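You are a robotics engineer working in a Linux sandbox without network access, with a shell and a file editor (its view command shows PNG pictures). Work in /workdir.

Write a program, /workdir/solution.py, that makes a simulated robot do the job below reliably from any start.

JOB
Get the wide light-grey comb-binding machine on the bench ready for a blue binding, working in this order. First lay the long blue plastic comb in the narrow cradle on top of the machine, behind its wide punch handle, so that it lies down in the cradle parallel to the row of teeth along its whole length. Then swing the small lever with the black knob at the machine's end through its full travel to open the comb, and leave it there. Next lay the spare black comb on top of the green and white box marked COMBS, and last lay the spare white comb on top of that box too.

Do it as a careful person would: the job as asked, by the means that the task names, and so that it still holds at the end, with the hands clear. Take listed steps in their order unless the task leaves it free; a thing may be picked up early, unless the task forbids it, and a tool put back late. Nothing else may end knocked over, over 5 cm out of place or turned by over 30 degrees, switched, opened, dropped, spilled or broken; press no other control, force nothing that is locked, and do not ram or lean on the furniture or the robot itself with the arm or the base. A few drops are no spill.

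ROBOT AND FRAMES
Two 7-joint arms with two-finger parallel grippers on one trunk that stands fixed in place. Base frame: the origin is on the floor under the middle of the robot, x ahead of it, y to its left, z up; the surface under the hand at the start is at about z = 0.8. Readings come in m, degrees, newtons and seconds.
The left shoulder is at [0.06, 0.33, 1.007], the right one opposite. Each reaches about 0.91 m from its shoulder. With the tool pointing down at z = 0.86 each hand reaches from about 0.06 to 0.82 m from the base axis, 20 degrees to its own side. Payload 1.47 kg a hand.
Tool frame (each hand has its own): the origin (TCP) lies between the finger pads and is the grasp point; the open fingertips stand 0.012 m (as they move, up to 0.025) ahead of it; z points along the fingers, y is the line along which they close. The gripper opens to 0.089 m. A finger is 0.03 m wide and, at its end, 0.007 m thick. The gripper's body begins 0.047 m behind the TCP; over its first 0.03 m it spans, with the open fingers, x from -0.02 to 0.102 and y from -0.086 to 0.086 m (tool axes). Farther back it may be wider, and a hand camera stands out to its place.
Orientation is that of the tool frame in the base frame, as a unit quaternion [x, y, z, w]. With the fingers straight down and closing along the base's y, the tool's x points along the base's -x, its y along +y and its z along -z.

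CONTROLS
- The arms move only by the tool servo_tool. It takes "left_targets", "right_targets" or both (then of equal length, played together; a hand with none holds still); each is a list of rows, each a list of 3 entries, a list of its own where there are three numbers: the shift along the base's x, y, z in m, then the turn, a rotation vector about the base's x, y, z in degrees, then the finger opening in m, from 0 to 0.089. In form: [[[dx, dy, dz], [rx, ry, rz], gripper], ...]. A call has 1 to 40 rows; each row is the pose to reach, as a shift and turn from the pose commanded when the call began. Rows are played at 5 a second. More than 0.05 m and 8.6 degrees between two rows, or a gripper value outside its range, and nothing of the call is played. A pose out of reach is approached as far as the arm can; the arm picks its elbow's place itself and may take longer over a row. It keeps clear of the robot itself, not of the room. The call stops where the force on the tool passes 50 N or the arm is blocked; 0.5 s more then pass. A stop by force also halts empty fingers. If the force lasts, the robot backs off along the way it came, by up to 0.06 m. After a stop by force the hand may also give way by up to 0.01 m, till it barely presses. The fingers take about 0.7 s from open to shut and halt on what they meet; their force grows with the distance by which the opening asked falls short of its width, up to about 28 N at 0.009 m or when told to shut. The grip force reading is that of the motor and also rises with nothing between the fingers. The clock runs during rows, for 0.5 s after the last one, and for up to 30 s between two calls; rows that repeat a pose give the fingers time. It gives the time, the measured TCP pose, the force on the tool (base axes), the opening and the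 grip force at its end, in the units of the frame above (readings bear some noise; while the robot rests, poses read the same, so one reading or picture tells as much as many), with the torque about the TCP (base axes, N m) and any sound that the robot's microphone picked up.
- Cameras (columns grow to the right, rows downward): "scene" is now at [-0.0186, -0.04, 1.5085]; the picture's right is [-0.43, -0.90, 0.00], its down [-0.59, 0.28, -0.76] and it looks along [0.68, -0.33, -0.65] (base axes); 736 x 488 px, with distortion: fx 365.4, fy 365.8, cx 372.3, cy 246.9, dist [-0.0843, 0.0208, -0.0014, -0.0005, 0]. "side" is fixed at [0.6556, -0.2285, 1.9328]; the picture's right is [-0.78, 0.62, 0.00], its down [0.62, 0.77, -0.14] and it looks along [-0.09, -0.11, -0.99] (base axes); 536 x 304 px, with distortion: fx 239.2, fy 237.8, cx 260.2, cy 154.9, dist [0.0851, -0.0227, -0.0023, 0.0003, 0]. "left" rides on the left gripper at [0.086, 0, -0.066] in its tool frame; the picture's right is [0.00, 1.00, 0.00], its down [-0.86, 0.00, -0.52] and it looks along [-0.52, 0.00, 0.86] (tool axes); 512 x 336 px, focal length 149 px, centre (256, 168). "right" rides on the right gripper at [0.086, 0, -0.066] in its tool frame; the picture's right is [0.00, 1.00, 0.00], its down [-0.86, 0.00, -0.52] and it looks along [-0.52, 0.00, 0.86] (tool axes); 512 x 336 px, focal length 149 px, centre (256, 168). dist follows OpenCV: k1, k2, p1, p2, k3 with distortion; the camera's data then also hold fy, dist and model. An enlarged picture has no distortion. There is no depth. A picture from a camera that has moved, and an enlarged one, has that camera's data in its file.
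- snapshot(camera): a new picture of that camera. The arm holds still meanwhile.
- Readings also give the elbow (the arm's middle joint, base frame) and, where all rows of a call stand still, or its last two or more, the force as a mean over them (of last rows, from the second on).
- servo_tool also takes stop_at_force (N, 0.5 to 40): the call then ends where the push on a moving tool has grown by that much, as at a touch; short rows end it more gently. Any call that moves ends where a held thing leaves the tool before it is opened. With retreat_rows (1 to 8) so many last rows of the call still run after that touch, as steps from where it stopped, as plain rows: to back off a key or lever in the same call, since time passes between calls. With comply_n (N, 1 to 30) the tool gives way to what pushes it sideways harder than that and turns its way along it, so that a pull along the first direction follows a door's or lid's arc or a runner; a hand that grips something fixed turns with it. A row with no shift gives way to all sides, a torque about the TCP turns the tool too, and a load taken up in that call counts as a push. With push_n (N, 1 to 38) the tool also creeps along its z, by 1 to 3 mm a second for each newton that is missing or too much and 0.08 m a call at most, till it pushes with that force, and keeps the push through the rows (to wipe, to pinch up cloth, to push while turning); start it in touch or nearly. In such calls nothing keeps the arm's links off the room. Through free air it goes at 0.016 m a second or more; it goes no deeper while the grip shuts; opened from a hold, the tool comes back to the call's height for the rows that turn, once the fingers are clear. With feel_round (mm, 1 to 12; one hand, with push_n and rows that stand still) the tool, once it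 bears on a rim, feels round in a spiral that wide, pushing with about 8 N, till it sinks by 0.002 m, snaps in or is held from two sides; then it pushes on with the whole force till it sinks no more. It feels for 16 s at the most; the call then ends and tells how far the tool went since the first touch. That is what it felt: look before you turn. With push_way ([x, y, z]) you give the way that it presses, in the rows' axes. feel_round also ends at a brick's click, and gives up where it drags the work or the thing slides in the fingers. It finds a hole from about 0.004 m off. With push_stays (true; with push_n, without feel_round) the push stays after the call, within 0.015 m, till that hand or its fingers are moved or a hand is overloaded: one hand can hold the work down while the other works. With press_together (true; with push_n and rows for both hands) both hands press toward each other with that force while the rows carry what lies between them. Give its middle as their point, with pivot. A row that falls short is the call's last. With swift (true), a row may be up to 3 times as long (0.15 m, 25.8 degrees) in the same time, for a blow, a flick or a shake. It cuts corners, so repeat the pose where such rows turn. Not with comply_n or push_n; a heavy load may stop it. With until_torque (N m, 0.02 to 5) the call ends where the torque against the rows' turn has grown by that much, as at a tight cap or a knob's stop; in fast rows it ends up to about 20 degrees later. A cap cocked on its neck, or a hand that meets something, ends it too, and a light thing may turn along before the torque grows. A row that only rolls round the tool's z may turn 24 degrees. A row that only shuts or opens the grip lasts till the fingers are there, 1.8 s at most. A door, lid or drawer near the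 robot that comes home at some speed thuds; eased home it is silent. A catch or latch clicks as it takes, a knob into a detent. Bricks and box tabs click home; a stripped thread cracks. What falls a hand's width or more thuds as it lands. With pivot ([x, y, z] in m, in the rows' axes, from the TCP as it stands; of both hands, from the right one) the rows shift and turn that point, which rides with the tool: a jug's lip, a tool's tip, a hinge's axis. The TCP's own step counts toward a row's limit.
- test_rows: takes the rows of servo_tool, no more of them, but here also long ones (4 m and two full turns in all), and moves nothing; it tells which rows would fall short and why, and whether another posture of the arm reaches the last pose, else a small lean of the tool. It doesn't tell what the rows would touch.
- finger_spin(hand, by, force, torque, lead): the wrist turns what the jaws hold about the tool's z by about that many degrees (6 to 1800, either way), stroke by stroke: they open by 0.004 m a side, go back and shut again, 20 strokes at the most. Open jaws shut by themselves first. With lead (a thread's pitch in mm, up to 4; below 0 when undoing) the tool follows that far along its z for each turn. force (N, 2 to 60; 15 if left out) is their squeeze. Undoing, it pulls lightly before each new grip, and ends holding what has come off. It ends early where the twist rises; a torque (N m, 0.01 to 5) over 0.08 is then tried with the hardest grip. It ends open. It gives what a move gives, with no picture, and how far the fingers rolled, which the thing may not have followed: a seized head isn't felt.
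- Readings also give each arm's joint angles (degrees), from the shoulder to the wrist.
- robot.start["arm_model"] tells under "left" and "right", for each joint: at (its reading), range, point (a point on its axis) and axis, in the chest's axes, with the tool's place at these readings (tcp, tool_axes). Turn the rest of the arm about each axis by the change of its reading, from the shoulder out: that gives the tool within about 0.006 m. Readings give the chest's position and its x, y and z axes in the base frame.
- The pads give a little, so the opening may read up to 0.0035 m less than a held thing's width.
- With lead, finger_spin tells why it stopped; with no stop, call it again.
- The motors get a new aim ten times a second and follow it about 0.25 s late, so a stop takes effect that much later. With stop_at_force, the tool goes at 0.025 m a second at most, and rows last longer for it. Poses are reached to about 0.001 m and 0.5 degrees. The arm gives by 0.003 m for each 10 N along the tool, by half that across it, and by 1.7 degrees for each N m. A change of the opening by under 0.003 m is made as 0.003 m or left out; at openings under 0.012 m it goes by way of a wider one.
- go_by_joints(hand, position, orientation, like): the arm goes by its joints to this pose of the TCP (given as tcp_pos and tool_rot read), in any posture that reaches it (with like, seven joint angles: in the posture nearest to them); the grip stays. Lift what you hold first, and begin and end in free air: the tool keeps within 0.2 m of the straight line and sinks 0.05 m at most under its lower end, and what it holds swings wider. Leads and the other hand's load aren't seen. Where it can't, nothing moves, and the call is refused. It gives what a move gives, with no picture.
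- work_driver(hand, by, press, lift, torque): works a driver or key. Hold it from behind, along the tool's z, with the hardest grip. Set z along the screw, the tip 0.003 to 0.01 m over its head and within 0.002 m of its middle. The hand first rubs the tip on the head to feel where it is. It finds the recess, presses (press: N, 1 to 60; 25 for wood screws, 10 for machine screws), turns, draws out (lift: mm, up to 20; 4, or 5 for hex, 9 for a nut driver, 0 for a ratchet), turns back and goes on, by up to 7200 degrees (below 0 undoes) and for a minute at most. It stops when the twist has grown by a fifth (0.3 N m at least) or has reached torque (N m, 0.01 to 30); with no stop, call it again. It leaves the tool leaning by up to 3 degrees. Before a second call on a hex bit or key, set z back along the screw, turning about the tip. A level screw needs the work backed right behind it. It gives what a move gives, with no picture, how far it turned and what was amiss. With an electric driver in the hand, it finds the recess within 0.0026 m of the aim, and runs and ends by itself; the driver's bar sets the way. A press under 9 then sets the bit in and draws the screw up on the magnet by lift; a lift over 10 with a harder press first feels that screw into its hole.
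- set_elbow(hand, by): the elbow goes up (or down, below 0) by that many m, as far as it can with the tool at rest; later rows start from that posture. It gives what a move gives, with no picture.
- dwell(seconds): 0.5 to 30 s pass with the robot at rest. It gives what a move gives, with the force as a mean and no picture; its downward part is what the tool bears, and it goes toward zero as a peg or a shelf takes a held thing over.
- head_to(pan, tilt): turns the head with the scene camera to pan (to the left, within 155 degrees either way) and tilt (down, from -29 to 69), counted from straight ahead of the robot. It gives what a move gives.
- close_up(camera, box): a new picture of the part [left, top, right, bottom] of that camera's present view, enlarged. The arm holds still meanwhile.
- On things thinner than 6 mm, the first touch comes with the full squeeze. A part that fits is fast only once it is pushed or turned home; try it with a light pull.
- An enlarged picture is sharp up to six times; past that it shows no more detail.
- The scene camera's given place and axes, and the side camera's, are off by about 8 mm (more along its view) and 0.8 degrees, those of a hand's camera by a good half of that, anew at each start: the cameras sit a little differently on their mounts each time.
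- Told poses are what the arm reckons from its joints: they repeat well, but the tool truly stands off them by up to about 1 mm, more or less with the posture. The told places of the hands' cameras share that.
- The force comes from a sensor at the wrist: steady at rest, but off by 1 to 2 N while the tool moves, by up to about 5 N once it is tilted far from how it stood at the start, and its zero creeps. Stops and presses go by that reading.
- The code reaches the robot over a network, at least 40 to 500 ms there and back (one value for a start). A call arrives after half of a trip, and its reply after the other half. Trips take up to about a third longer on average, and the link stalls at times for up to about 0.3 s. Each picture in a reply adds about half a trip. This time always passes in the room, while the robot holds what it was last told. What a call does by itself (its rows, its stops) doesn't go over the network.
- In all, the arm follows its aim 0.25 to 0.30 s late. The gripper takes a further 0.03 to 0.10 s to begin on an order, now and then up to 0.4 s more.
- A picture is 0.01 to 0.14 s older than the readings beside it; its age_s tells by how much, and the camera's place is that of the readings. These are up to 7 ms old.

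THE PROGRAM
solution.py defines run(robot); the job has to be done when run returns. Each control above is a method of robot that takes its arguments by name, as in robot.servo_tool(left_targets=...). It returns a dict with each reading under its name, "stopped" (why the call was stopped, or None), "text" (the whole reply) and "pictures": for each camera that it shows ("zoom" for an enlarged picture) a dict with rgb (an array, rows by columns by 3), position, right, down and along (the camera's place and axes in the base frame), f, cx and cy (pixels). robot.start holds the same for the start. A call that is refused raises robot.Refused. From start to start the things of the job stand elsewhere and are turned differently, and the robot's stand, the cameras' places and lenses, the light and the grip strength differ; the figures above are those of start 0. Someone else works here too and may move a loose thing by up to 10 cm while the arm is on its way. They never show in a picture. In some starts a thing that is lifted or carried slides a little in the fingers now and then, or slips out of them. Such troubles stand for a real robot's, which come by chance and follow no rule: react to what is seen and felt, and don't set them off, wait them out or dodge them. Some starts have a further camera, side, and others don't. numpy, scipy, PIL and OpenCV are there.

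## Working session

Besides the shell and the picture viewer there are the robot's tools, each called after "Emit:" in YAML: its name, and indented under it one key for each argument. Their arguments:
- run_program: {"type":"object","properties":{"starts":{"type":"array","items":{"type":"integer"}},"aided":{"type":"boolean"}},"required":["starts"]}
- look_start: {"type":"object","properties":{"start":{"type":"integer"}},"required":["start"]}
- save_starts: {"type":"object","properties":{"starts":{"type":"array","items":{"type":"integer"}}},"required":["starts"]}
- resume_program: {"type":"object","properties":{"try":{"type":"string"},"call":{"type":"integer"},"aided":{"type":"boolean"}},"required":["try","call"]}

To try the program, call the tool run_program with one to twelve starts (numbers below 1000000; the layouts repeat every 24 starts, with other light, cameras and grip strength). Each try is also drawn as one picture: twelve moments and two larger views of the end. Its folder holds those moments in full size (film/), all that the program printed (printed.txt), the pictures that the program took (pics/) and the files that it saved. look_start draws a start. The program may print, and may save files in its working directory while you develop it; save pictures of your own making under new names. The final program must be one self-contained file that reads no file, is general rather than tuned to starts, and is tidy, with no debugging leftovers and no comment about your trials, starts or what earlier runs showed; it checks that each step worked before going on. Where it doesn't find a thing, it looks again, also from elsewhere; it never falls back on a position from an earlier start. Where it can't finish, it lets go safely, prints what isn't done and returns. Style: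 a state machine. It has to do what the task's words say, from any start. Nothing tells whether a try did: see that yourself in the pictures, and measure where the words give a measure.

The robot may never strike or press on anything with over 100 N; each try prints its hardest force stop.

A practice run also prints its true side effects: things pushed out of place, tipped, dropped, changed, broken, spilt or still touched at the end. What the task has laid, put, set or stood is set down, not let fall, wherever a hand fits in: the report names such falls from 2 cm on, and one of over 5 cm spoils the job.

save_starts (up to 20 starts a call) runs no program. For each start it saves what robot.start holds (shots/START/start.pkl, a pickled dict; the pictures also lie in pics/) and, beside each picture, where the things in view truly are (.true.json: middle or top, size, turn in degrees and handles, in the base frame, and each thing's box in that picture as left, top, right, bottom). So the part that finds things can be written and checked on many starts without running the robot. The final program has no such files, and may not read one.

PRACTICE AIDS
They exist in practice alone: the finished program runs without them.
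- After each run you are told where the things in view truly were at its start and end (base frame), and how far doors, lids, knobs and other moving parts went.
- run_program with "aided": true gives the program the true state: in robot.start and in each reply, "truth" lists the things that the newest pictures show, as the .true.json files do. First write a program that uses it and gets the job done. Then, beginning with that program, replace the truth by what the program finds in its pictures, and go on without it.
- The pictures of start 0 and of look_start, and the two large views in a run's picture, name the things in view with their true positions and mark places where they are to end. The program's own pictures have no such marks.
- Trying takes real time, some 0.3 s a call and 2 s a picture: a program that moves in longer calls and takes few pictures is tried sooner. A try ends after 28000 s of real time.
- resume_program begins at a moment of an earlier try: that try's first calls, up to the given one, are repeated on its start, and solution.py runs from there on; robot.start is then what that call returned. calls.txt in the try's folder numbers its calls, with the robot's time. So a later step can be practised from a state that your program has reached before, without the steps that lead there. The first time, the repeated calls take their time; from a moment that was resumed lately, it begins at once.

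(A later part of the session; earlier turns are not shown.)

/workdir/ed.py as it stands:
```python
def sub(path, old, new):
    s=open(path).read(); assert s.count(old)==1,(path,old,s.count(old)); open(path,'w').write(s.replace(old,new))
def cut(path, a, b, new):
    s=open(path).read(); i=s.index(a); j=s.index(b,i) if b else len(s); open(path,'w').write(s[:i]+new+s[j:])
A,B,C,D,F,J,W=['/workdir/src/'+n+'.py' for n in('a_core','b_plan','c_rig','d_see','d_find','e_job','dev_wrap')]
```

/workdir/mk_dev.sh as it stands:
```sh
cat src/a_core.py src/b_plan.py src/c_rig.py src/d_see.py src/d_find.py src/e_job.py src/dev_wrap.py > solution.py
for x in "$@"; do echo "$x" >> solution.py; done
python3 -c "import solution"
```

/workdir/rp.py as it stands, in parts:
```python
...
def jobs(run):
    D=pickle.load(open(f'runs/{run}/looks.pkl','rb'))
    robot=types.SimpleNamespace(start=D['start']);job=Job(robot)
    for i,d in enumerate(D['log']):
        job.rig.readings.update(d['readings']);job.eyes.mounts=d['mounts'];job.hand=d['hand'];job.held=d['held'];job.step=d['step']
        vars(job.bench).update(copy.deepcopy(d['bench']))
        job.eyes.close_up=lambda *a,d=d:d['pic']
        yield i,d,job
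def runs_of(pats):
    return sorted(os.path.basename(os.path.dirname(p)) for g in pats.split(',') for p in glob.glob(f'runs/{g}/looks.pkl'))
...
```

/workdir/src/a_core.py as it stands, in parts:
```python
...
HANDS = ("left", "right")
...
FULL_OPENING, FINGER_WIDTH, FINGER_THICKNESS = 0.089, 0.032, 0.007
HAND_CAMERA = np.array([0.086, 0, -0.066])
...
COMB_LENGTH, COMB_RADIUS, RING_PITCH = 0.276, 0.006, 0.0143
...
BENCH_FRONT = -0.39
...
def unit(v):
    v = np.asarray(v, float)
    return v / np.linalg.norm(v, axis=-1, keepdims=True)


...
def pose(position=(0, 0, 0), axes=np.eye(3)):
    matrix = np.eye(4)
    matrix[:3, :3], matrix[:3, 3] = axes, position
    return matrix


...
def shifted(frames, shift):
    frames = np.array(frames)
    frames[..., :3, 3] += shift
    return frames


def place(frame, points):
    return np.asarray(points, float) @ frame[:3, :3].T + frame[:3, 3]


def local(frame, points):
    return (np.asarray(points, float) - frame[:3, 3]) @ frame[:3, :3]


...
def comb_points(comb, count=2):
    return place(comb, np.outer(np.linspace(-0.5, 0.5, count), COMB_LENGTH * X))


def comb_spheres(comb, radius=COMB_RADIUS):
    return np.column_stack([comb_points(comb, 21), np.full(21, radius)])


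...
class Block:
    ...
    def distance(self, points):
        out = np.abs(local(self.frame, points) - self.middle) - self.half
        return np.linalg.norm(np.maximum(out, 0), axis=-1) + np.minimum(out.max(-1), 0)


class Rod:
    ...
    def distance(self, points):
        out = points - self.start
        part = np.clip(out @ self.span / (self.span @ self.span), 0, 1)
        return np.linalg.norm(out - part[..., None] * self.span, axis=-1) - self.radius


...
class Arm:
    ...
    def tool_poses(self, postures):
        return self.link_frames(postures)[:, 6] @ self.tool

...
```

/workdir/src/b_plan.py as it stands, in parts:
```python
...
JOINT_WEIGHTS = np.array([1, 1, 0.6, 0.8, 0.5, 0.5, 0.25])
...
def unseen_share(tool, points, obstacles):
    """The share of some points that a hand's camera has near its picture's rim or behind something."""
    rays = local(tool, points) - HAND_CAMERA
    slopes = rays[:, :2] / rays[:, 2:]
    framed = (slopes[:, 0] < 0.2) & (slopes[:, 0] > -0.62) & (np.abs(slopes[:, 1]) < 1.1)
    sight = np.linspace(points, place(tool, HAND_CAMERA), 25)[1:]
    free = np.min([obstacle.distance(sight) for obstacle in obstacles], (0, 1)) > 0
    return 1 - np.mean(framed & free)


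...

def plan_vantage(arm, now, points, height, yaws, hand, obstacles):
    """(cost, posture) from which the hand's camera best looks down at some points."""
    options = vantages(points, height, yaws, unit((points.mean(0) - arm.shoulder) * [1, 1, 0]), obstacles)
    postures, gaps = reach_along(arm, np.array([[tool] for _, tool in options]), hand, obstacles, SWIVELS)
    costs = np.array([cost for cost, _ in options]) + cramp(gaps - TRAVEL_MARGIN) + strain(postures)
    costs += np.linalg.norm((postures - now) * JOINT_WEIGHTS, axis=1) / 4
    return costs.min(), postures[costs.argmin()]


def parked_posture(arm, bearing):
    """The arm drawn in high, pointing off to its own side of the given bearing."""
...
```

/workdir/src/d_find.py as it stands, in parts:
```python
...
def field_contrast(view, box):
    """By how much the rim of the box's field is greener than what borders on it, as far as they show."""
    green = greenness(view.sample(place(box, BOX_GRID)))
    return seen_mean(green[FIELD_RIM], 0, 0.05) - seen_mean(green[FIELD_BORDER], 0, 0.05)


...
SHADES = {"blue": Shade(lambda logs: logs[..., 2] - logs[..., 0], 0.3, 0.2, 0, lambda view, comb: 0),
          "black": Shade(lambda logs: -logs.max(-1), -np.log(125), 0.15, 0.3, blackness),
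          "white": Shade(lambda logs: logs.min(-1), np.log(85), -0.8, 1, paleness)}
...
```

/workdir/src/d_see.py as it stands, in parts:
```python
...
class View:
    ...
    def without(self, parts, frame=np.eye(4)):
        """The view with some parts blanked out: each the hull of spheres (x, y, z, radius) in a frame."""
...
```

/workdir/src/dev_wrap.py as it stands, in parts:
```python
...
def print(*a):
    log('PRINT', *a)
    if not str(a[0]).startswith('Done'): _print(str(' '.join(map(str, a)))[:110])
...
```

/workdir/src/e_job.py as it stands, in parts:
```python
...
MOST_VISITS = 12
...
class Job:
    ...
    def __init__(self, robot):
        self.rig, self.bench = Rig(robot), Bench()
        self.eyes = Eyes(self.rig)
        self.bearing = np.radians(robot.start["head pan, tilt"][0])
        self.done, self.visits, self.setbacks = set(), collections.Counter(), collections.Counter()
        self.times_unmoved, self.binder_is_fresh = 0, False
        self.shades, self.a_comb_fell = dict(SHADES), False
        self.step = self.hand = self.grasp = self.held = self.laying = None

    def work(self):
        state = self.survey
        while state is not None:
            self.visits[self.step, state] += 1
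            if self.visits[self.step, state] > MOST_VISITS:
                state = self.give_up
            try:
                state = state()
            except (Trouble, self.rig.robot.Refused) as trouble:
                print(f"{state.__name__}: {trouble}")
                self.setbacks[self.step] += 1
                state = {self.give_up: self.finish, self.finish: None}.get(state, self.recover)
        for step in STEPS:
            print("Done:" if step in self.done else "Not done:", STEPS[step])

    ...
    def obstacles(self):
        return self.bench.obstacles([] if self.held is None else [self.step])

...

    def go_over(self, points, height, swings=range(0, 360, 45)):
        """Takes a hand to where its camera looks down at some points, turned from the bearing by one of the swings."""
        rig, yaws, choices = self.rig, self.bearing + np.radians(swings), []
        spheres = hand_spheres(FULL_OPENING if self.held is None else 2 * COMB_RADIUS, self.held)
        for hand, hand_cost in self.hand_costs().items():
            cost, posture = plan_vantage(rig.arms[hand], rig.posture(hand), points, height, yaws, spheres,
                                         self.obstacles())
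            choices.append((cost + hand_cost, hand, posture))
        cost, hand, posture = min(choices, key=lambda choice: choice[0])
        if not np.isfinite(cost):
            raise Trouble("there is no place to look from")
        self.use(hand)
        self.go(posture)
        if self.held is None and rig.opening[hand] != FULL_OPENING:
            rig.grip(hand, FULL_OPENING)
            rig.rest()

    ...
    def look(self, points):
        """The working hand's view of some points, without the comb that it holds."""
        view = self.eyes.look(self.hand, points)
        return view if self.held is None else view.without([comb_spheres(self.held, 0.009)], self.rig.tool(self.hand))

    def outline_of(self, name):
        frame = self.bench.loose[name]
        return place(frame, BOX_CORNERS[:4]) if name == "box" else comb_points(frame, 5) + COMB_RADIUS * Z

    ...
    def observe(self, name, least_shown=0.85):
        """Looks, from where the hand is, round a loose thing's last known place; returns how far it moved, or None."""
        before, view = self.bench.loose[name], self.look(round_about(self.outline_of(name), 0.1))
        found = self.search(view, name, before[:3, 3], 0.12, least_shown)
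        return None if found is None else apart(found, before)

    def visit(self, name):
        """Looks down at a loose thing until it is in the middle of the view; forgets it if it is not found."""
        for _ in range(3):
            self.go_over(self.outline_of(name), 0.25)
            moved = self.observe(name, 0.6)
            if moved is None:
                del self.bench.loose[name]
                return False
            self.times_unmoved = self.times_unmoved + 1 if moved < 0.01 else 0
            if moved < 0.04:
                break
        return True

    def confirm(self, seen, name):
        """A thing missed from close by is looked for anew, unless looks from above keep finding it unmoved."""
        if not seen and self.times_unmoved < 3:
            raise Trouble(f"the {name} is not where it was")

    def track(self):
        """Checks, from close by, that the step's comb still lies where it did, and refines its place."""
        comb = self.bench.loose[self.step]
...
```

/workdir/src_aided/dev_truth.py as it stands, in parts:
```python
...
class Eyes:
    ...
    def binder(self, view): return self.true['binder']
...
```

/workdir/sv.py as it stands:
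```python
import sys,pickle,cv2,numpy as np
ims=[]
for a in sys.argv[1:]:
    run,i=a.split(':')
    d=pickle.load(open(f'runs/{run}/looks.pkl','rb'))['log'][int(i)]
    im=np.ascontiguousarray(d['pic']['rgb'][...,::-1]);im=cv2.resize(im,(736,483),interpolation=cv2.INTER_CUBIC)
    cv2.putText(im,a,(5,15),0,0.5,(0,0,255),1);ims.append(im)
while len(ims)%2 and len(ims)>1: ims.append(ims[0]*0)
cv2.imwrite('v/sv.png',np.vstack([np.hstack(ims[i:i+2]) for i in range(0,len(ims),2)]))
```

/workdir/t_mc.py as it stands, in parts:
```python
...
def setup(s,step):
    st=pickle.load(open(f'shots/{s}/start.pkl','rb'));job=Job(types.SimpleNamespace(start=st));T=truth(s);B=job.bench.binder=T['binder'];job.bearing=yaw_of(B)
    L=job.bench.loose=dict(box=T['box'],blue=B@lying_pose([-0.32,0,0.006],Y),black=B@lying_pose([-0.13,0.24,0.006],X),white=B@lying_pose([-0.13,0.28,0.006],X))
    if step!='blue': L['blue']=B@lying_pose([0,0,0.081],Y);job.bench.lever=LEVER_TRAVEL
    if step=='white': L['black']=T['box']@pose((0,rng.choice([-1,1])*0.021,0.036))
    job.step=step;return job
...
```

View /workdir/v/sv.png

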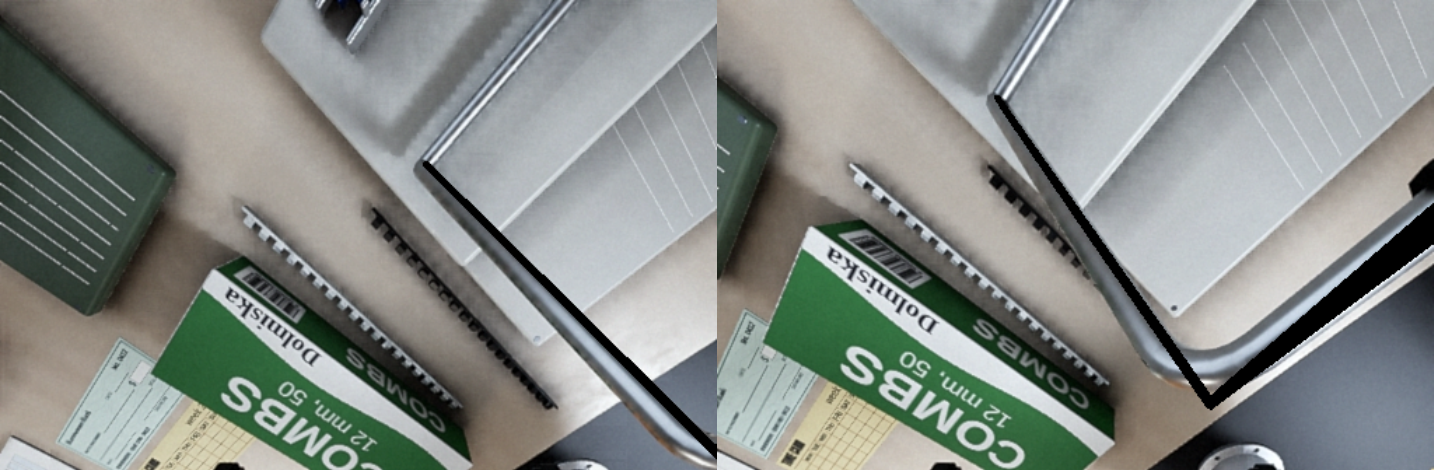

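```bash
cd /workdir; cat > /tmp/e9.py <<'EOF'
from ed import *
sub(B, '''    """The share of some points that a hand's camera has near its picture's rim or behind something."""''',
 '''    """The share of some points that a hand's camera has near its picture's rim, or nearly behind something."""''')
sub(B, '''    sight = np.linspace(points, place(tool, HAND_CAMERA), 25)[1:]
    free = np.min([obstacle.distance(sight) for obstacle in obstacles], (0, 1)) > 0
''', '''    sight, leeway = np.linspace(points, place(tool, HAND_CAMERA), 40)[1:], np.linspace(0, 0.02, 40)[1:, None]
    free = np.min([obstacle.distance(sight) - leeway for obstacle in obstacles], (0, 1)) > 0
''')
sub(B, '''def plan_vantage(arm, now, points, height, yaws, hand, obstacles):
    """(cost, posture) from which the hand's camera best looks down at some points."""
''', '''def plan_vantage(arm, now, points, height, yaws, hand, obstacles, shunned):
    """(cost, posture) from which the hand's camera best looks down at some points, away from the shunned places."""
''')
sub(B, '''    costs += np.linalg.norm((postures - now) * JOINT_WEIGHTS, axis=1) / 4
''', '''    costs += np.linalg.norm((postures - now) * JOINT_WEIGHTS, axis=1) / 4
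    cameras = np.array([place(tool, HAND_CAMERA) for _, tool in options])
    for spot in shunned:
        costs += 3 * np.exp(-np.sum((cameras - spot) ** 2, 1) / 0.08 ** 2)
''')
sub(J, '''    def go_over(self, points, height, swings=range(0, 360, 45)):''', '''    def go_over(self, points, height, swings=range(0, 360, 45), shunned=()):''')
sub(J, '''                                         self.obstacles())
''', '''                                         self.obstacles(), shunned)
''')
cut(J, '''    def visit(self, name):''', '''    def confirm(self''', '''    def visit(self, name):
        """Looks down at a loose thing until it is in the middle of the view; after a miss, from somewhere else.

        A thing that is still missed at the last look is forgotten.
        """
        for _ in range(3):
            self.go_over(self.outline_of(name), 0.25, shunned=self.missed_from[name])
            moved = self.observe(name, 0.6)
            if moved is None:
                self.missed_from[name].append(place(self.rig.tool(self.hand), HAND_CAMERA))
                continue
            self.times_unmoved = self.times_unmoved + 1 if moved < 0.01 else 0
            if moved < 0.04:
                break
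        if moved is None:
            print("Lost sight of:", name)
            del self.bench.loose[name]
        return moved is not None

''')
sub(J, '''        self.shades, self.a_comb_fell = dict(SHADES), False
''', '''        self.shades, self.a_comb_fell = dict(SHADES), False
        self.missed_from = collections.defaultdict(list)
''')
sub(J, '''            if self.visits[self.step, state] > MOST_VISITS:
                state = self.give_up
''', '''            if self.visits[self.step, state] > MOST_VISITS:
                print(f"{state.__name__}: tried too often")
                state = self.give_up
''')
EOF
PYTHONPATH=. python3 /tmp/e9.py
cat > t_occ.py <<'EOF'
"""how much of a displaced comb is really hidden from the chosen vantage: t_occ.py N seed part"""
from t_mc import *
res=[]
for n in range(N):
    s=int(rng.integers(24));step=['blue','black','white'][n%3];job=setup(s,step);b=job.bench;c0=b.loose[step]
    obs=b.obstacles([step,'bench'])
    for _ in range(200):
        a=rng.uniform(0,7);sh=rng.uniform(0.03,0.1)*np.array([np.cos(a),np.sin(a),0]);c=shifted(c0,sh);P=comb_points(c,25)
        if min(o.distance(P).min() for o in obs)>COMB_RADIUS+0.002 and local(b.binder,c[:3,3])[0]>BENCH_FRONT+0.005: break
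    b.loose[step]=c;got=[]
    job.use=lambda h:setattr(job,'hand',h);job.go=lambda p:got.append(p);job.rig.opening={h:FULL_OPENING for h in HANDS}
    shun=[];out=[]
    for k in range(3):
        job.go_over(job.outline_of(step),0.25,shunned=shun)
        tool=job.rig.arms[job.hand].tool_poses(got[-1])[0];cam=place(tool,HAND_CAMERA);shun.append(cam)
        P=comb_points(c,41)+0.006*Z;S=np.linspace(P,cam,200)[3:]
        hid=np.mean(np.min([o.distance(S) for o in b.obstacles([step,'clutter'])],(0,1))<0.004)
        out.append((hid,np.mean(1-(unit(P-cam)@c[:3,0])**2),np.linalg.norm(cam-c[:3,3])))
    res.append(out)
    if out[0][0]>0.2 or out[0][1]<0.7: print(s,step,(sh@b.binder[:3,:3]*1000).round(),np.round(out,2).tolist())
res=np.array(res);print('mean',res.mean(0).round(2).tolist(),'max',res.max(0).round(2).tolist())
EOF
cat par.sh; time sh par.sh t_occ.py 75 1
```

```text
export OMP_NUM_THREADS=1 OPENBLAS_NUM_THREADS=1
python3 "$@" 0 > /tmp/a0 2>&1 & python3 "$@" 1 > /tmp/a1 2>&1; wait; cat /tmp/a0 /tmp/a1
Still running in the background as job /tmp/bash_jobs.1000/40d85ae563f6 (pid 6329).
```

```bash
cat /tmp/bash_jobs.1000/40d85ae563f6/stdout /tmp/bash_jobs.1000/40d85ae563f6/stderr
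```

```text
export OMP_NUM_THREADS=1 OPENBLAS_NUM_THREADS=1
python3 "$@" 0 > /tmp/a0 2>&1 & python3 "$@" 1 > /tmp/a1 2>&1; wait; cat /tmp/a0 /tmp/a1
mean [[0.0, 0.93, 0.33], [0.0, 0.92, 0.34], [0.0, 0.91, 0.35]] max [[0.0, 0.95, 0.35], [0.0, 0.95, 0.38], [0.02, 0.96, 0.43]]
mean [[0.0, 0.93, 0.33], [0.0, 0.92, 0.34], [0.0, 0.91, 0.36]] max [[0.0, 0.95, 0.35], [0.0, 0.95, 0.43], [0.02, 0.97, 0.49]]

real	15m37.354s
user	29m16.219s
sys	0m1.850s
```

```bash
cd /workdir; sh par.sh t_mc.py 36 7 > /tmp/mc.out 2>&1 & cd /workdir; head -c 600 runs/022_start129/calls.txt | head -3; awk '{printf "%s:%s:%s ",$1,$2,substr($4,1,2)}' runs/022_start129/calls.txt | cut -c1-3400; ls runs/022_start129/pics | grep png | tr '\n' ' '
```

```text
1 0.3 s close_up
2 0.9 s close_up
3 20.8 s go_by_joints
1:0.3:cl 2:0.9:cl 3:20.8:go 4:22.5:go 5:24.2:go 6:26.7:go 7:28.0:dw 8:30.8:go 9:33.4:go 10:34.8:dw 11:35.1:cl 12:40.6:go 13:42.1:go 14:43.3:dw 15:43.7:cl 16:57.4:go 17:58.8:go 18:60.2:dw 19:60.4:cl 20:67.9:go 21:69.1:dw 22:69.4:cl 23:71.1:cl 24:75.9:se 25:78.1:go 26:80.0:go 27:81.3:dw 28:81.6:cl 29:84.6:se 30:85.8:dw 31:86.8:se 32:88.1:dw 33:89.2:se 34:90.4:dw 35:92.2:se 36:95.0:se 37:96.3:dw 38:97.3:se 39:98.5:dw 40:98.9:cl 41:101.0:se 42:102.7:se 43:108.4:go 44:110.9:go 45:112.5:go 46:113.7:dw 47:114.0:cl 48:118.1:se 49:119.3:dw 50:120.3:se 51:121.8:dw 52:122.9:se 53:124.2:dw 54:126.0:se 55:128.6:se 56:129.9:dw 57:131.6:se 58:133.3:se 59:139.1:go 60:140.3:dw 61:142.3:se 62:143.6:dw 63:143.9:cl 64:146.0:cl 65:151.5:go 66:153.3:go 67:155.2:go 68:156.5:dw 69:159.1:se 70:161.0:go 71:162.6:go 72:164.2:go 73:165.6:dw 74:165.8:cl 75:169.6:se 76:171.3:se 77:180.0:se 78:181.8:se 79:184.0:se 80:185.4:dw 81:185.7:cl 82:190.9:go 83:192.7:go 84:195.1:go 85:196.3:dw 86:199.1:go 87:200.7:go 88:202.0:dw 89:202.3:cl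 90:204.8:cl 91:205.8:cl 92:208.2:cl 93:214.2:se 94:216.4:go 95:217.7:dw 96:217.9:cl 97:221.0:se 98:222.3:dw 99:223.4:se 100:224.8:dw 101:225.8:se 102:227.2:dw 103:229.0:se 104:231.8:se 105:233.1:dw 106:234.2:se 107:235.5:dw 108:235.7:cl 109:237.6:se 110:239.2:se 111:240.9:go 112:242.1:dw 113:245.0:se 114:246.3:dw 115:247.3:se 116:248.7:dw 117:249.8:se 118:251.1:dw 119:253.2:se 120:255.5:se 121:256.8:dw 122:257.0:cl 123:258.6:se 124:260.3:se 125:264.8:go 126:266.1:dw 127:268.1:se 128:269.4:dw 129:269.7:cl 130:272.1:cl 131:273.2:cl 132:279.9:go 133:281.2:dw 134:281.5:cl 135:284.1:cl 136:285.1:cl 137:298.5:se 138:300.9:go 139:302.3:dw 140:302.6:cl 141:305.6:se 142:307.2:dw 143:309.2:se 144:311.8:se 145:313.0:dw 146:315.3:se 147:316.9:se 148:322.2:go 149:323.4:dw 150:326.3:se 151:327.5:dw 152:327.9:cl 153:330.1:cl 154:331.1:cl 155:333.3:cl 156:338.9:se 157:341.4:go 158:344.0:go 159:345.4:dw 160:345.7:cl 161:348.6:se 162:350.0:dw 163:352.1:se 164:354.9:se 165:356.3:dw 166:357.4:se 167:358.7:dw 168:359.0:cl 169:360.9:se 170:362.7:se 171:365.3:go 172:366.6:dw 173:368.2:se 174:371.7:se 175:376.6:go 176:379.1:go 177:381.6:go 178:382.8:dw 179:384.9:se 180:386.2:dw 181:386.4:cl 182:388.9:cl 183:389.9:cl 184:391.2:cl 185:403.5:se 186:405.9:go 187:407.1:dw 188:407.4:cl 189:410.5:se 190:411.8:dw 191:412.8:se 192:414.0:dw 193:415.1:se 194:416.3:dw 195:418.4:se 196:420.8:se 197:422.2:dw 198:424.4:se 199:426.1:se 200:429.8:go 201:431.1:dw 202:433.1:se 203:434.4:dw 204:434.8:cl 205:437.2:cl 206:438.3:cl 207:440.0:cl 208:445.2:se 209:447.2:go 210:448.5:dw 211:448.8:cl 212:451.9:se 213:453.2:dw 214:454.3:se 215:455.6:dw 216:457.4:se 217:460.4:se 218:461.7:dw 219:462.8:se 220:464.1:dw 221:464.4:cl 222:466.5:se 223:468.1:se 224:469.8:go 225:471.2:dw 226:474.0:se 227:475.4:dw 228:476.4:se 229:477.7:dw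 230:478.8:se 231:480.1:dw 232:482.0:se 233:484.5:se 234:485.7:dw 235:486.0:cl 236:487.8:se 237:489.4:se 238:493.6:go 239:495.1:dw 240:497.1:se 241:498.5:dw 242:498.8:cl 243:501.0:cl 244:502.1:cl 245:508.3:go 246:509.7:go 247:511.0:dw 248:511.3:cl 249:515.0:go 250:516.7:go 251:518.5:go 252:519.8:dw 
000_left.png 000_right.png 000_scene.png 000_side.png 001_zoom.png 002_zoom.png 014_zoom.png 019_zoom.png 024_zoom.png 028_zoom.png 029_zoom.png 036_zoom.png 051_zoom.png 060_zoom.png 080_zoom.png 081_zoom.png 093_zoom.png 102_zoom.png 112_zoom.png 113_zoom.png 114_zoom.png 115_zoom.png 120_zoom.png 133_zoom.png 149_zoom.png 157_zoom.png 158_zoom.png 159_zoom.png 162_zoom.png 163_zoom.png 165_zoom.png 170_zoom.png 183_zoom.png 184_zoom.png 185_zoom.png 186_zoom.png 192_zoom.png 201_zoom.png 215_zoom.png 216_zoom.png 217_zoom.png 218_zoom.png 223_zoom.png 240_zoom.png 241_zoom.png 242_zoom.png 243_zoom.png 247_zoom.png 258_zoom.png 273_zoom.png 280_zoom.png 281_zoom.png 283_zoom.png 287_zoom.png 
```

View /workdir/runs/022_start129/film.png

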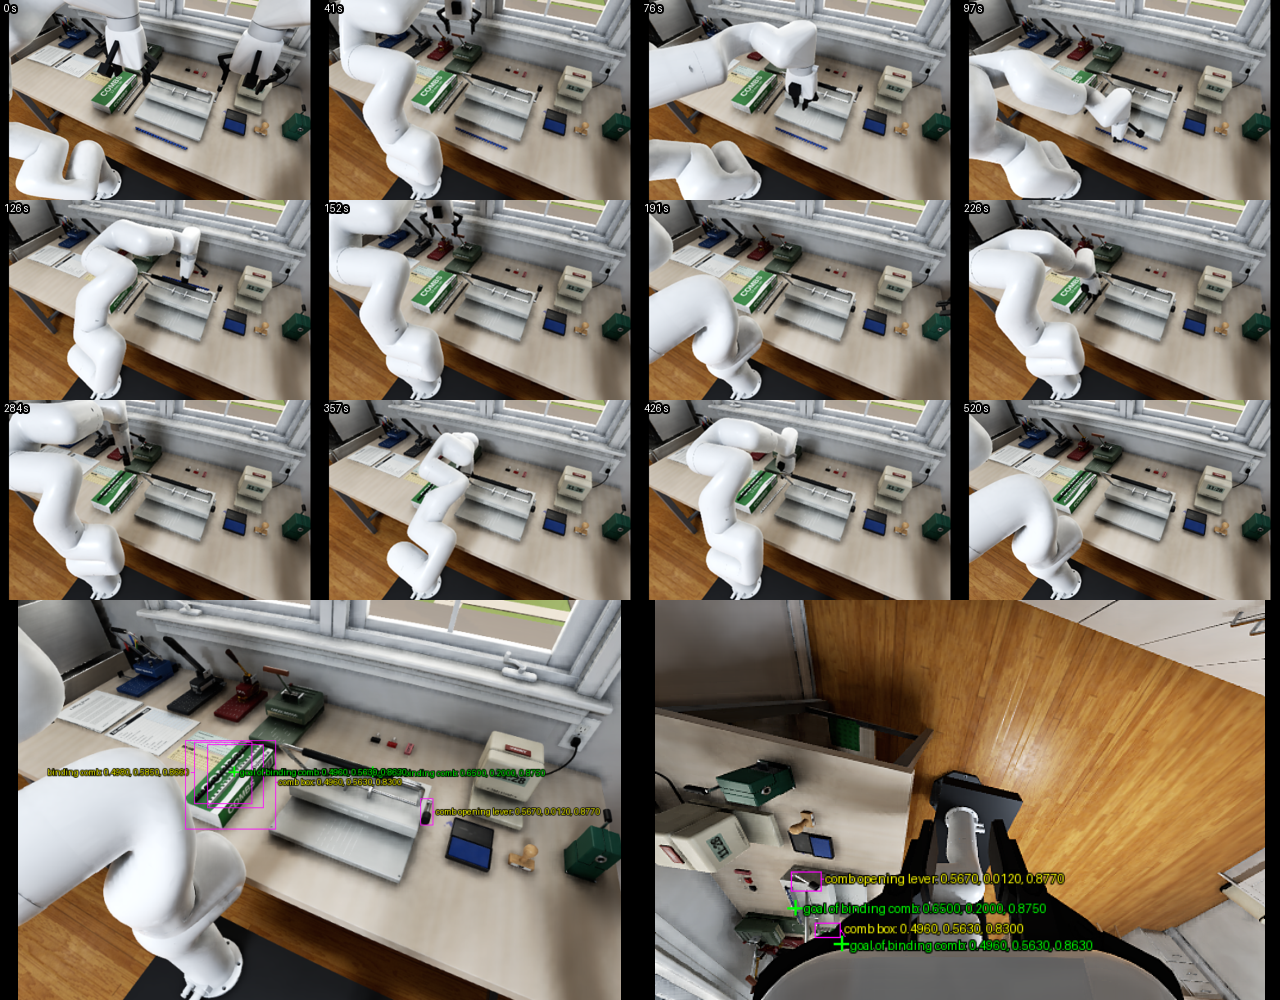

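```bash
cd /workdir; for i in $(seq 56); do pgrep -f t_mc.py >/dev/null || break; sleep 10; done; cat /tmp/mc.out; sh mk_dev.sh "SAB = {11.7: ('drag','black',(-0.076,-0.033)), -25.6: ('drag','white',(-0.06,-0.075)), 45.6: ('drop','blue','binder',(-0.21,0.0,0.06),92), -54.4: ('drop','white','binder',(-0.13,0.3,0.1),4)}"
```

```text
[(('black', 'drag', 0), 6), (('black', 'grasp', 0), 6), (('blue', 'drag', 0), 2), (('blue', 'grasp', 0), 10), (('white', 'drag', 0), 2), (('white', 'grasp', 0), 10)]
[(('black', 'drag', 0), 3), (('black', 'grasp', 0), 9), (('blue', 'drag', 0), 3), (('blue', 'grasp', 0), 9), (('white', 'drag', 0), 1), (('white', 'grasp', 0), 11)]
```

Emit:
run_program:
  starts: [17,0,11,15]
  aided: true

```text
start 17: the program ran to its end; ended at 463 s after 237 calls; force stops 0; side effects: none; picture: runs/023_start17/film.png
truly, at the start (base frame, m): binding comb middle [0.28, 0.05, 0.806], turned 90.0 degrees; comb cradle top [0.6, 0.05, 0.875], turned -90.0 degrees; comb opening lever middle [0.59, -0.138, 0.928], turned to 0.0 degrees (shut 0.0, open 70.0); binding comb middle [0.47, 0.29, 0.806], turned 0.0 degrees; comb box middle [0.442, 0.414, 0.83], turned 2.0 degrees; binding comb middle [0.47, 0.33, 0.806], turned 0.0 degrees; comb binder lever middle [0.441, 0.05, 1.011], turned to -0.0 degrees (shut 0.0, open 55.0); comb binder middle [0.485, 0.05, 0.846], turned -90.0 degrees; ink pad middle [0.536, -0.27, 0.808], turned -90.0 degrees
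truly, at the end (base frame, m): binding comb middle [0.6, 0.052, 0.881], turned 90.0 degrees; comb cradle top [0.6, 0.05, 0.875], turned -90.0 degrees; comb opening lever middle [0.517, -0.138, 0.877], turned to 70.0 degrees (shut 0.0, open 70.0); binding comb middle [0.445, 0.432, 0.866], turned -177.0 degrees; comb box middle [0.442, 0.414, 0.83], turned 2.0 degrees; binding comb middle [0.445, 0.394, 0.866], turned 3.0 degrees
truly, parts that move: comb opening lever turns from 0 (shut) to 70 (open) degrees: 0 at the start, 0 to 70 on the way, 70 at the end; comb binder lever turns from 0 (shut) to 55 (open) degrees: -0 at the start, -0 to -0 on the way, -0 at the end; time stamp print bar slides from 0 (shut) to 2 (open) mm: -0 at the start, -0 to -0 on the way, -0 at the end; sharpener crank turns from 0 (shut) to 360 (open) degrees: 0 at the start, 0 to 0 on the way, 0 at the end; check writer lever turns from 0 (shut) to 55 (open) degrees: -0 at the start, -0 to -0 on the way, -0 at the end; bench window right crank turns from 0 (shut) to 1440 (open) degrees: 0 at the start, 0 to 0 on the way, 0 at the end; seal embosser lever turns from 0 (shut) to 55 (open) degrees: -0 at the start, -0 to -0 on the way, -0 at the end
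approach: the fingers did not come down on the comb

start 0: the program ran to its end; ended at 486 s after 252 calls; force stops 0; side effects: none; picture: runs/023_start0/film.png
truly, at the start (base frame, m): binding comb middle [0.375, -0.375, 0.806], turned 45.0 degrees; comb cradle top [0.601, -0.601, 0.875], turned -135.0 degrees; comb opening lever middle [0.461, -0.727, 0.928], turned to 0.0 degrees (shut 0.0, open 70.0); binding comb middle [0.679, -0.339, 0.806], turned -45.0 degrees; comb box middle [0.731, -0.077, 0.83], turned -144.0 degrees; binding comb middle [0.707, -0.311, 0.806], turned -45.0 degrees; comb binder lever middle [0.489, -0.488, 1.011], turned to -0.0 degrees (shut 0.0, open 55.0)
truly, at the end (base frame, m): binding comb middle [0.599, -0.603, 0.881], turned 45.0 degrees; comb cradle top [0.601, -0.601, 0.875], turned -135.0 degrees; comb opening lever middle [0.41, -0.675, 0.877], turned to 70.0 degrees (shut 0.0, open 70.0); binding comb middle [0.717, -0.063, 0.866], turned 36.0 degrees; comb box middle [0.731, -0.077, 0.83], turned -144.0 degrees; binding comb middle [0.743, -0.096, 0.866], turned 36.0 degrees
truly, parts that move: comb opening lever turns from 0 (shut) to 70 (open) degrees: 0 at the start, 0 to 70 on the way, 70 at the end; comb binder lever turns from 0 (shut) to 55 (open) degrees: -0 at the start, -0 to -0 on the way, -0 at the end; time stamp print bar slides from 0 (shut) to 2 (open) mm: -0 at the start, -0 to -0 on the way, -0 at the end; check writer lever turns from 0 (shut) to 55 (open) degrees: -0 at the start, -0 to -0 on the way, -0 at the end; bench window right crank turns from 0 (shut) to 1440 (open) degrees: 0 at the start, 0 to 0 on the way, 0 at the end
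take: the black comb is not where it was
take: the white comb is not where it was

start 11: the program ran to its end; ended at 361 s after 184 calls; force stops 0; side effects: none; picture: runs/023_start11/film.png
truly, at the start (base frame, m): binding comb middle [0.33, 0.4, 0.806], turned 90.0 degrees; comb cradle top [0.65, 0.4, 0.875], turned -90.0 degrees; comb opening lever middle [0.64, 0.212, 0.928], turned to 0.0 degrees (shut 0.0, open 70.0); binding comb middle [0.52, 0.64, 0.806], turned 0.0 degrees; comb box middle [0.354, 0.861, 0.83], turned -81.0 degrees; binding comb middle [0.52, 0.68, 0.806], turned 0.0 degrees; comb binder lever middle [0.491, 0.4, 1.011], turned to -0.0 degrees (shut 0.0, open 55.0); comb binder middle [0.535, 0.4, 0.846], turned -90.0 degrees
truly, at the end (base frame, m): binding comb middle [0.65, 0.399, 0.881], turned 91.0 degrees; comb cradle top [0.65, 0.4, 0.875], turned -90.0 degrees; comb opening lever middle [0.567, 0.212, 0.877], turned to 70.0 degrees (shut 0.0, open 70.0); binding comb middle [0.374, 0.864, 0.866], turned 99.0 degrees; comb box middle [0.354, 0.861, 0.83], turned -81.0 degrees; binding comb middle [0.332, 0.86, 0.866], turned 99.0 degrees
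truly, parts that move: comb opening lever turns from 0 (shut) to 70 (open) degrees: 0 at the start, 0 to 70 on the way, 70 at the end; comb binder lever turns from 0 (shut) to 55 (open) degrees: -0 at the start, -0 to -0 on the way, -0 at the end; sharpener crank turns from 0 (shut) to 360 (open) degrees: 0 at the start, 0 to 0 on the way, 0 at the end; check writer lever turns from 0 (shut) to 55 (open) degrees: -0 at the start, -0 to -0 on the way, -0 at the end; time stamp print bar slides from 0 (shut) to 2 (open) mm: -0 at the start, -0 to -0 on the way, -0 at the end; bench window right crank turns from 0 (shut) to 1440 (open) degrees: 0 at the start, 0 to 0 on the way, 0 at the end

start 15: the program ran to its end; ended at 836 s after 402 calls; force stops 0; side effects: comb white on the floor; comb white was dropped, not set down; picture: runs/023_start15/film.png
truly, at the start (base frame, m): binding comb middle [0.3, -0.53, 0.806], turned 0.0 degrees; comb cradle top [0.3, -0.85, 0.875], turned 180.0 degrees; comb opening lever middle [0.112, -0.84, 0.928], turned to 0.0 degrees (shut 0.0, open 70.0); binding comb middle [0.54, -0.72, 0.806], turned -90.0 degrees; comb box middle [0.672, -0.691, 0.83], turned 90.0 degrees; binding comb middle [0.58, -0.72, 0.806], turned -90.0 degrees; comb binder lever middle [0.3, -0.691, 1.011], turned to -0.0 degrees (shut 0.0, open 55.0); ink pad middle [-0.02, -0.786, 0.808], turned -180.0 degrees; time stamp print bar middle [-0.07, -1.036, 0.952], slid to -0.0 (shut 0.0, open 0.002); comb binder middle [0.3, -0.735, 0.846], turned 180.0 degrees; rubber stamp middle [-0.15, -0.776, 0.839], turned 180.0 degrees; time stamp machine middle [-0.07, -1.001, 0.875], turned 180.0 degrees
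truly, at the end (base frame, m): binding comb middle [0.301, -0.852, 0.881], turned 0.0 degrees; comb cradle top [0.3, -0.85, 0.875], turned 180.0 degrees; comb opening lever middle [0.112, -0.767, 0.877], turned to 70.0 degrees (shut 0.0, open 70.0); binding comb middle [0.653, -0.691, 0.866], turned -90.0 degrees; comb box middle [0.672, -0.691, 0.83], turned 90.0 degrees; binding comb middle [0.188, 0.022, 0.006], turned -89.0 degrees
truly, parts that move: comb opening lever turns from 0 (shut) to 70 (open) degrees: 0 at the start, 0 to 70 on the way, 70 at the end; comb binder lever turns from 0 (shut) to 55 (open) degrees: -0 at the start, -0 to -0 on the way, -0 at the end; time stamp print bar slides from 0 (shut) to 2 (open) mm: -0 at the start, -0 to -0 on the way, -0 at the end; check writer lever turns from 0 (shut) to 55 (open) degrees: -0 at the start, -0 to -0 on the way, -0 at the end; bench window right crank turns from 0 (shut) to 1440 (open) degrees: 0 at the start, 0 to 0 on the way, 0 at the end; sharpener crank turns from 0 (shut) to 360 (open) degrees: 0 at the start, 0 to 0 on the way, 0 at the end; bench window right lock lever turns from 0 (shut) to 140 (open) degrees: -0 at the start, -0 to -0 on the way, -0 at the end
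carry: the white comb is not in the fingers
lay: the box is not where it was
Lost sight of: box
Not found: box
find_things: the right arm was stopped on its way: stopped (right hand): the held thing left the tool; the com
Lost sight of: white
Not found: white
Not found: white
Not found: white
Not done: laying the white comb on the box
```

```bash
cd /workdir; awk '/sabotage/{f=1} f' runs/023_start15/log.txt | grep -v "off \[0. 0. 0.\]" | grep -v "dwell" | cut -c1-190 | awk '/^  \. .*go_by/ && !/stopped/{next} {print}' | head -90
```

```text
PRINT sabotage drop True
  . 313.2 servo r [0.5954, -0.6378, 0.9249] F [1.0, -0.2, -0.9] w 0.0121  
  . 314.7 servo r [0.5956, -0.638, 0.9261] F [1.1, 0.0, -0.9] w 0.022  
  . 317.2 servo r [0.5955, -0.638, 0.9261] F [1.1, -0.2, -0.7] w 0.0  
PRINT carry: the white comb is not in the fingers
STATE recover white 317 
  . 319.7 servo r [0.5956, -0.638, 0.9261] F [0.9, -0.2, -0.5] w 0.0167  
  . 323.2 servo r [0.5946, -0.6141, 0.9912] F [1.0, -0.6, -0.5] w 0.0167  
STATE locate white 323 
  . 331.8 servo r [0.5411, -0.7217, 1.0762] F [0.3, -0.4, 0.0] w 0.0884  
   TRUE white off [-22.  -1. -94.] tilt 90
  find_comb #34 ('white', [-0.8, 2.7, 0.0, 0.4, 0.0]) comb[0.68,0.95,1.07,0.64] comb[0.3,0.84,0.64,0.37] comb[0.43,0.95,0.84,0.52]
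  find_comb #35 ('white', [-3.2, 3.0, 0.0, 0.4, 0.0]) comb[0.68,0.94,1.09,0.55] comb[0.26,0.78,0.13,0.41]
  find_box #36 None box[0.83,0.47,0.97] box[0.67,0.53,0.45]
  find_comb #37 ('black', [0.7, 2.6, 0.0, -0.6, 0.0]) comb[0.64,0.91,0.76,0.52]
STATE approach white 338 
  plan_grasp #37 None 
STATE make_room white 338 
  plan_grasp #37 ('right', 1.81, -0.01, [20.0, 0.0]) 
  plan_drag #37 ('right', 2.22, -0.04, [15.0, -12.0]) 
  . 349.4 servo r [0.5229, -0.7219, 1.0621] F [0.2, -0.3, 0.0] w 0.0  
  track_comb #38 [-2.8, 0.3, 0.0, 0.5, 0.0] track[0.26,0.4,0.24,0.31] wave[0.92]
  . 355.9 servo r [0.5737, -0.7653, 0.8599] F [-0.7, -0.9, 0.9] w 0.0  
  . 357.8 servo r [0.5735, -0.7657, 0.8589] F [-0.3, -1.1, 0.8] w 0.0  
  . 359.8 servo r [0.573, -0.766, 0.8587] F [-0.6, -1.4, 0.5] w 0.0  
  . 362.5 servo r [0.5773, -0.7617, 0.8456] F [-0.6, -0.9, 0.8] w 0.0  
  . 365.2 servo r [0.5779, -0.761, 0.8395] F [-0.3, -0.7, 1.6] w 0.0  stopped in row 11 (right hand): the force on the tool changed by as much as was asked; the commanded pose now lies on th
  feel -0.9
  . 369.2 servo r [0.5536, -0.7437, 0.8394] F [0.2, -1.5, 3.3] w 0.0  
  . 370.8 servo r [0.5377, -0.76, 0.9048] F [-0.7, -0.8, 0.9] w 0.0  
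STATE locate white 371 
  . 377.7 servo r [0.5561, -0.7024, 1.062] F [-0.1, -0.6, -0.1] w 0.0887  
   TRUE white off [-25.  18.   0.] tilt 90
  find_comb #39 ('white', [2.3, 2.4, 0.0, 0.4, 0.0]) comb[0.62,0.92,0.95,0.46]
  find_box #40 [-4.3, -1.6, 0.0, -0.4, 0.0] box[0.89,0.77,0.94] box[0.59,0.9,0.48]
  find_comb #41 ('blue', None) comb[0.34,0.43,0.95,0.0]
  find_comb #42 ('black', [3.0, 1.7, 0.0, -0.9, 0.0]) comb[0.58,0.87,0.6,0.52] comb[0.43,0.66,0.63,0.56] comb[0.36,0.53,0.94,0.93]
STATE approach white 379 
  plan_grasp #42 ('right', 2.09, 0.05, [-20.0, 0.0]) 
  . 388.9 servo r [0.5561, -0.7024, 1.0619] F [0.1, -0.7, -0.4] w 0.0265  
  track_comb #43 [2.7, 1.9, 0.0, 0.1, 0.0] track[0.23,0.44,1.67,0.12] wave[0.51]
STATE take white 394 
  . 396.7 servo r [0.5616, -0.6521, 0.8505] F [1.3, -0.3, -0.7] w 0.0265  
  . 398.6 servo r [0.5626, -0.6525, 0.8496] F [0.9, -0.4, -0.7] w 0.0265  
  . 400.6 servo r [0.5618, -0.6516, 0.8504] F [1.1, -0.2, -0.8] w 0.0265  
  . 403.5 servo r [0.5617, -0.6577, 0.836] F [1.2, -0.1, -0.9] w 0.0265  
  . 406.3 servo r [0.5617, -0.6599, 0.8299] F [0.6, -0.2, -0.3] w 0.0265  stopped in row 11 (right hand): the force on the tool changed by as much as was asked; the commanded pose now lies o
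  feel -1.4
  . 408.2 servo r [0.5625, -0.6587, 0.832] F [0.9, -0.3, -0.6] w 0.0265  
  track_comb #44 [2.2, 0.3, 0.0, 1.3, 0.0] track[0.09,0.22,0.0,0.42] wave[0.23]
  . 410.9 servo r [0.5623, -0.6589, 0.8316] F [0.9, -0.3, -0.7] w 0.0121  
  . 412.4 servo r [0.5621, -0.6586, 0.9024] F [1.1, -0.4, -1.5] w 0.0121  
STATE carry white 412 
STATE lay white 417 
  . 419.3 servo r [0.6943, -0.6459, 0.9113] F [0.9, -0.3, -0.9] w 0.0121  
  . 421.2 servo r [0.695, -0.6467, 0.9115] F [0.9, -0.3, -1.0] w 0.0121  
  . 423.1 servo r [0.6951, -0.6464, 0.9113] F [1.1, -0.3, -0.9] w 0.0121  
  . 426.0 servo r [0.695, -0.6468, 0.8976] F [1.0, 0.0, 0.1] w 0.0121  
  . 428.2 servo r [0.6953, -0.6463, 0.8921] F [0.8, -0.4, 0.3] w 0.0121  stopped in row 8 (right hand): the force on the tool changed by as much as was asked; the commanded pose now lies on 
  feel 0.8
   TRUE white off [ 0.  3. -1.] tilt 90
  contrast 0.46
PRINT lay: the box is not where it was
STATE recover white 429 
  . 433.9 servo r [0.6947, -0.6455, 0.9613] F [1.1, -0.4, -1.0] w 0.0121  
STATE locate_box white 434 
   TRUE white off [3. 0. 1.] tilt 99
  find_box #46 None box[0.99,0.7,0.96]
   TRUE white off [-4. -1. -1.] tilt 81
  find_box #47 None box[0.65,0.63,0.91] box[0.51,0.73,0.86] box[0.51,0.73,0.66]
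   TRUE white off [-0.  2.  0.] tilt 103
  find_box #48 None box[0.89,0.4,nan]
PRINT Lost sight of: box
STATE find_things white 463 
   TRUE white off [-0.  3.  0.] tilt 104
  find_box #49 None box[0.62,0.43,0.11]
   TRUE white off [ 2. -3.  0.] tilt 90
  find_box #50 None 
   TRUE white off [-3.  3. -2.] tilt 90
  find_box #51 None 
   TRUE white off [ 5. -1. -0.] tilt 100
  find_box #52 None box[0.92,0.5,0.91] box[0.84,0.37,0.89] box[0.87,0.53,0.7] box[0.78,0.47,0.62]
   TRUE white off [ 3. -3. -4.] tilt 90
  find_box #53 None box[0.85,0.53,0.95] box[0.53,0.43,0.84] box[0.63,0.47,0.67]
   TRUE white off [ 1. -6. -2.] tilt 68
  find_box #54 None box[0.5,0.43,nan] box[0.98,0.1,0.0] box[0.7,0.13,nan]
   TRUE white off [ 3. -3. -5.] tilt 90
  find_box #55 None 
PRINT Not found: box
STATE find_things white 510 
```

```bash
cd /workdir; awk '/Not found: box/{f=1} f' runs/023_start15/log.txt | awk '{print} /left the tool/{exit}' | grep -v dwell | tail -7 | cut -c1-170; python3 sv.py 023_start15:45 023_start15:46 023_start15:47 023_start15:48; grep -h "contrast" runs/01[4-9]*/log.txt runs/02*/log.txt | awk '{print $2}' | sort -n | head -14 | tr '\n' ' '; grep -h "contrast" runs/01[4-9]*/log.txt runs/02*/log.txt | wc -l
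```

```text
   TRUE white off [ 4. -5. -3.] tilt 84
  find_box #56 None box[0.97,0.6,0.97]
  . 522.2 go_by r [0.3622, -0.6169, 1.2003] F [0.2, -0.8, 0.0] w 0.0121 1.8 
  . 524.2 go_by r [0.2594, -0.6426, 1.1401] F [0.4, -0.4, -0.5] w 0.0124 2.1 
   TRUE white off [ 27.  30. -33.] tilt 87
  find_box #57 None 
  . 531.7 go_by r [0.1725, -0.6546, 1.1646] F [-0.2, -0.5, 0.2] w 0.0 15.5 stopped (right hand): the held thing left the tool; the commanded pose is now the measured one 
0.46 0.53 0.58 0.67 0.67 0.67 0.7 0.7 0.7 0.71 0.76 0.78 0.8 0.8 69
```

View /workdir/v/sv.png

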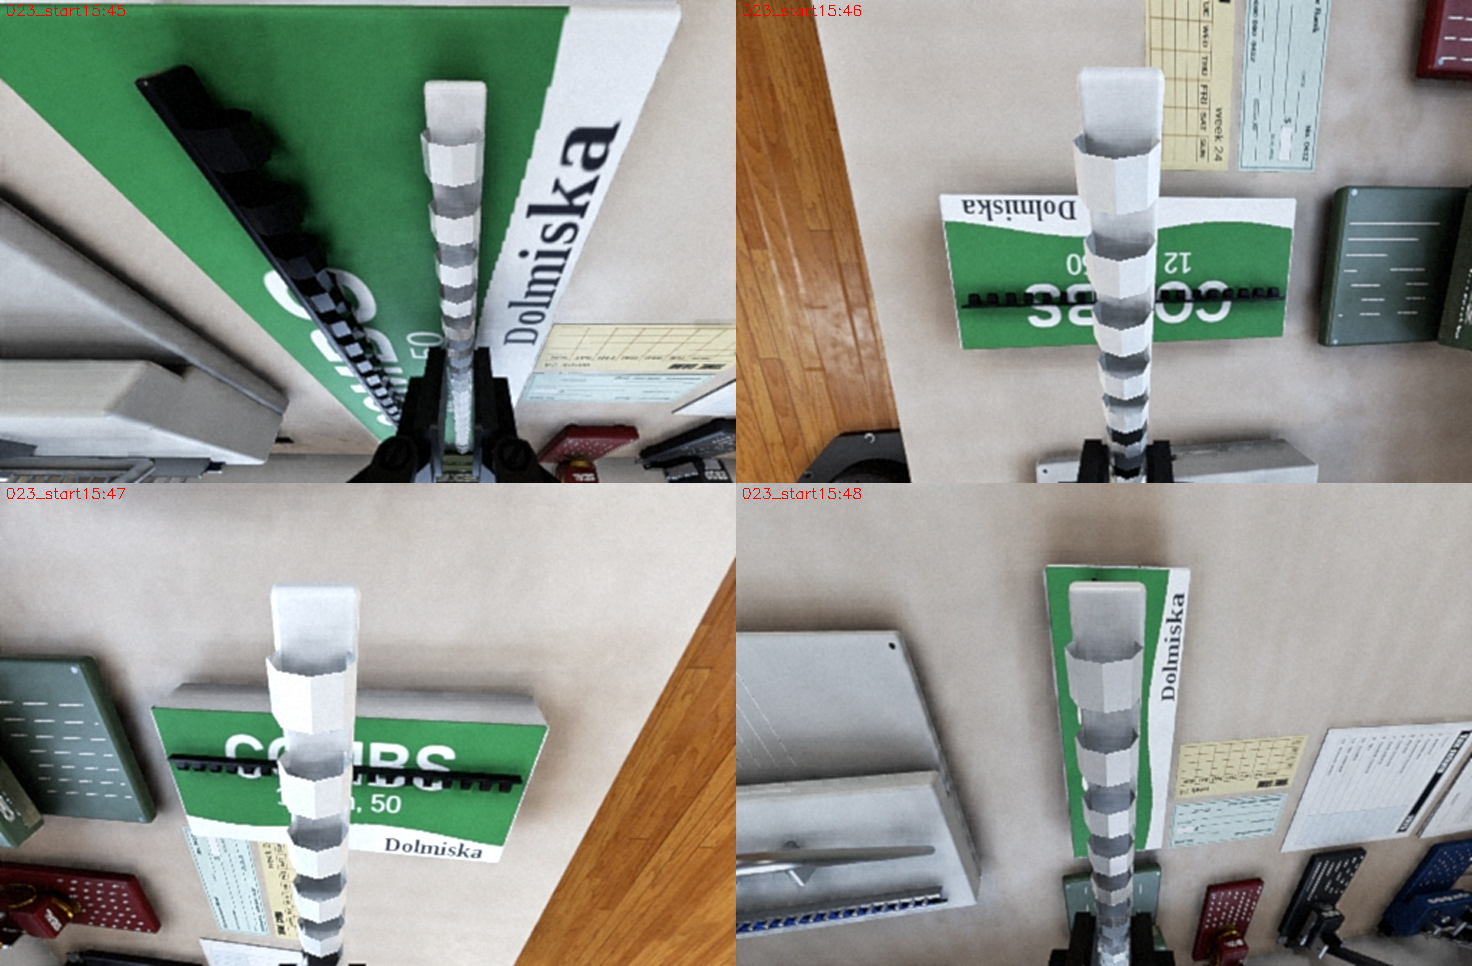

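```bash
cd /workdir; cat > t_con.py <<'EOF'
from rp import *
R=[]
for run in runs_of('01[4-9]*,02*'):
    for i,d,job in jobs(run):
        if d['state']!='lay': continue
        b=job.bench;v=job.look(None);w=v.without([comb_spheres(b.loose['black'],0.009)] if d['step']=='white' else [])
        box=b.loose['box']
        R.append([field_contrast(v,box),field_contrast(w,box)]+[field_contrast(w,box@pose(s)) for s in (0.03*Y,-0.03*Y,0.05*Y,-0.05*Y,0.08*Y,-0.08*Y,0.08*X,-0.08*X)])
R=np.array(R);print(len(R),np.isnan(R).sum(0))
for q in (0,3,10,50,90,100): print(q,np.nanpercentile(R,q,axis=0))
EOF
python3 t_con.py
```

```text
69 [0 0 0 0 0 0 0 0 0 1]
0 [ 0.46  0.47 -0.11 -0.39 -0.34  0.15 -0.07 -0.24  0.25  0.07]
3 [ 0.59  0.67 -0.05 -0.35 -0.33  0.19  0.02 -0.17  0.38  0.44]
10 [ 0.7   0.71 -0.02 -0.29 -0.29  0.28  0.07 -0.13  0.51  0.54]
50 [ 0.88  0.88  0.17 -0.19 -0.25  0.34  0.17 -0.03  0.74  0.75]
90 [ 0.93  0.94  0.27 -0.04 -0.14  0.39  0.26  0.04  0.89  0.92]
100 [ 0.96  1.    0.34  0.15 -0.03  0.42  0.33  0.08  1.    0.97]
```

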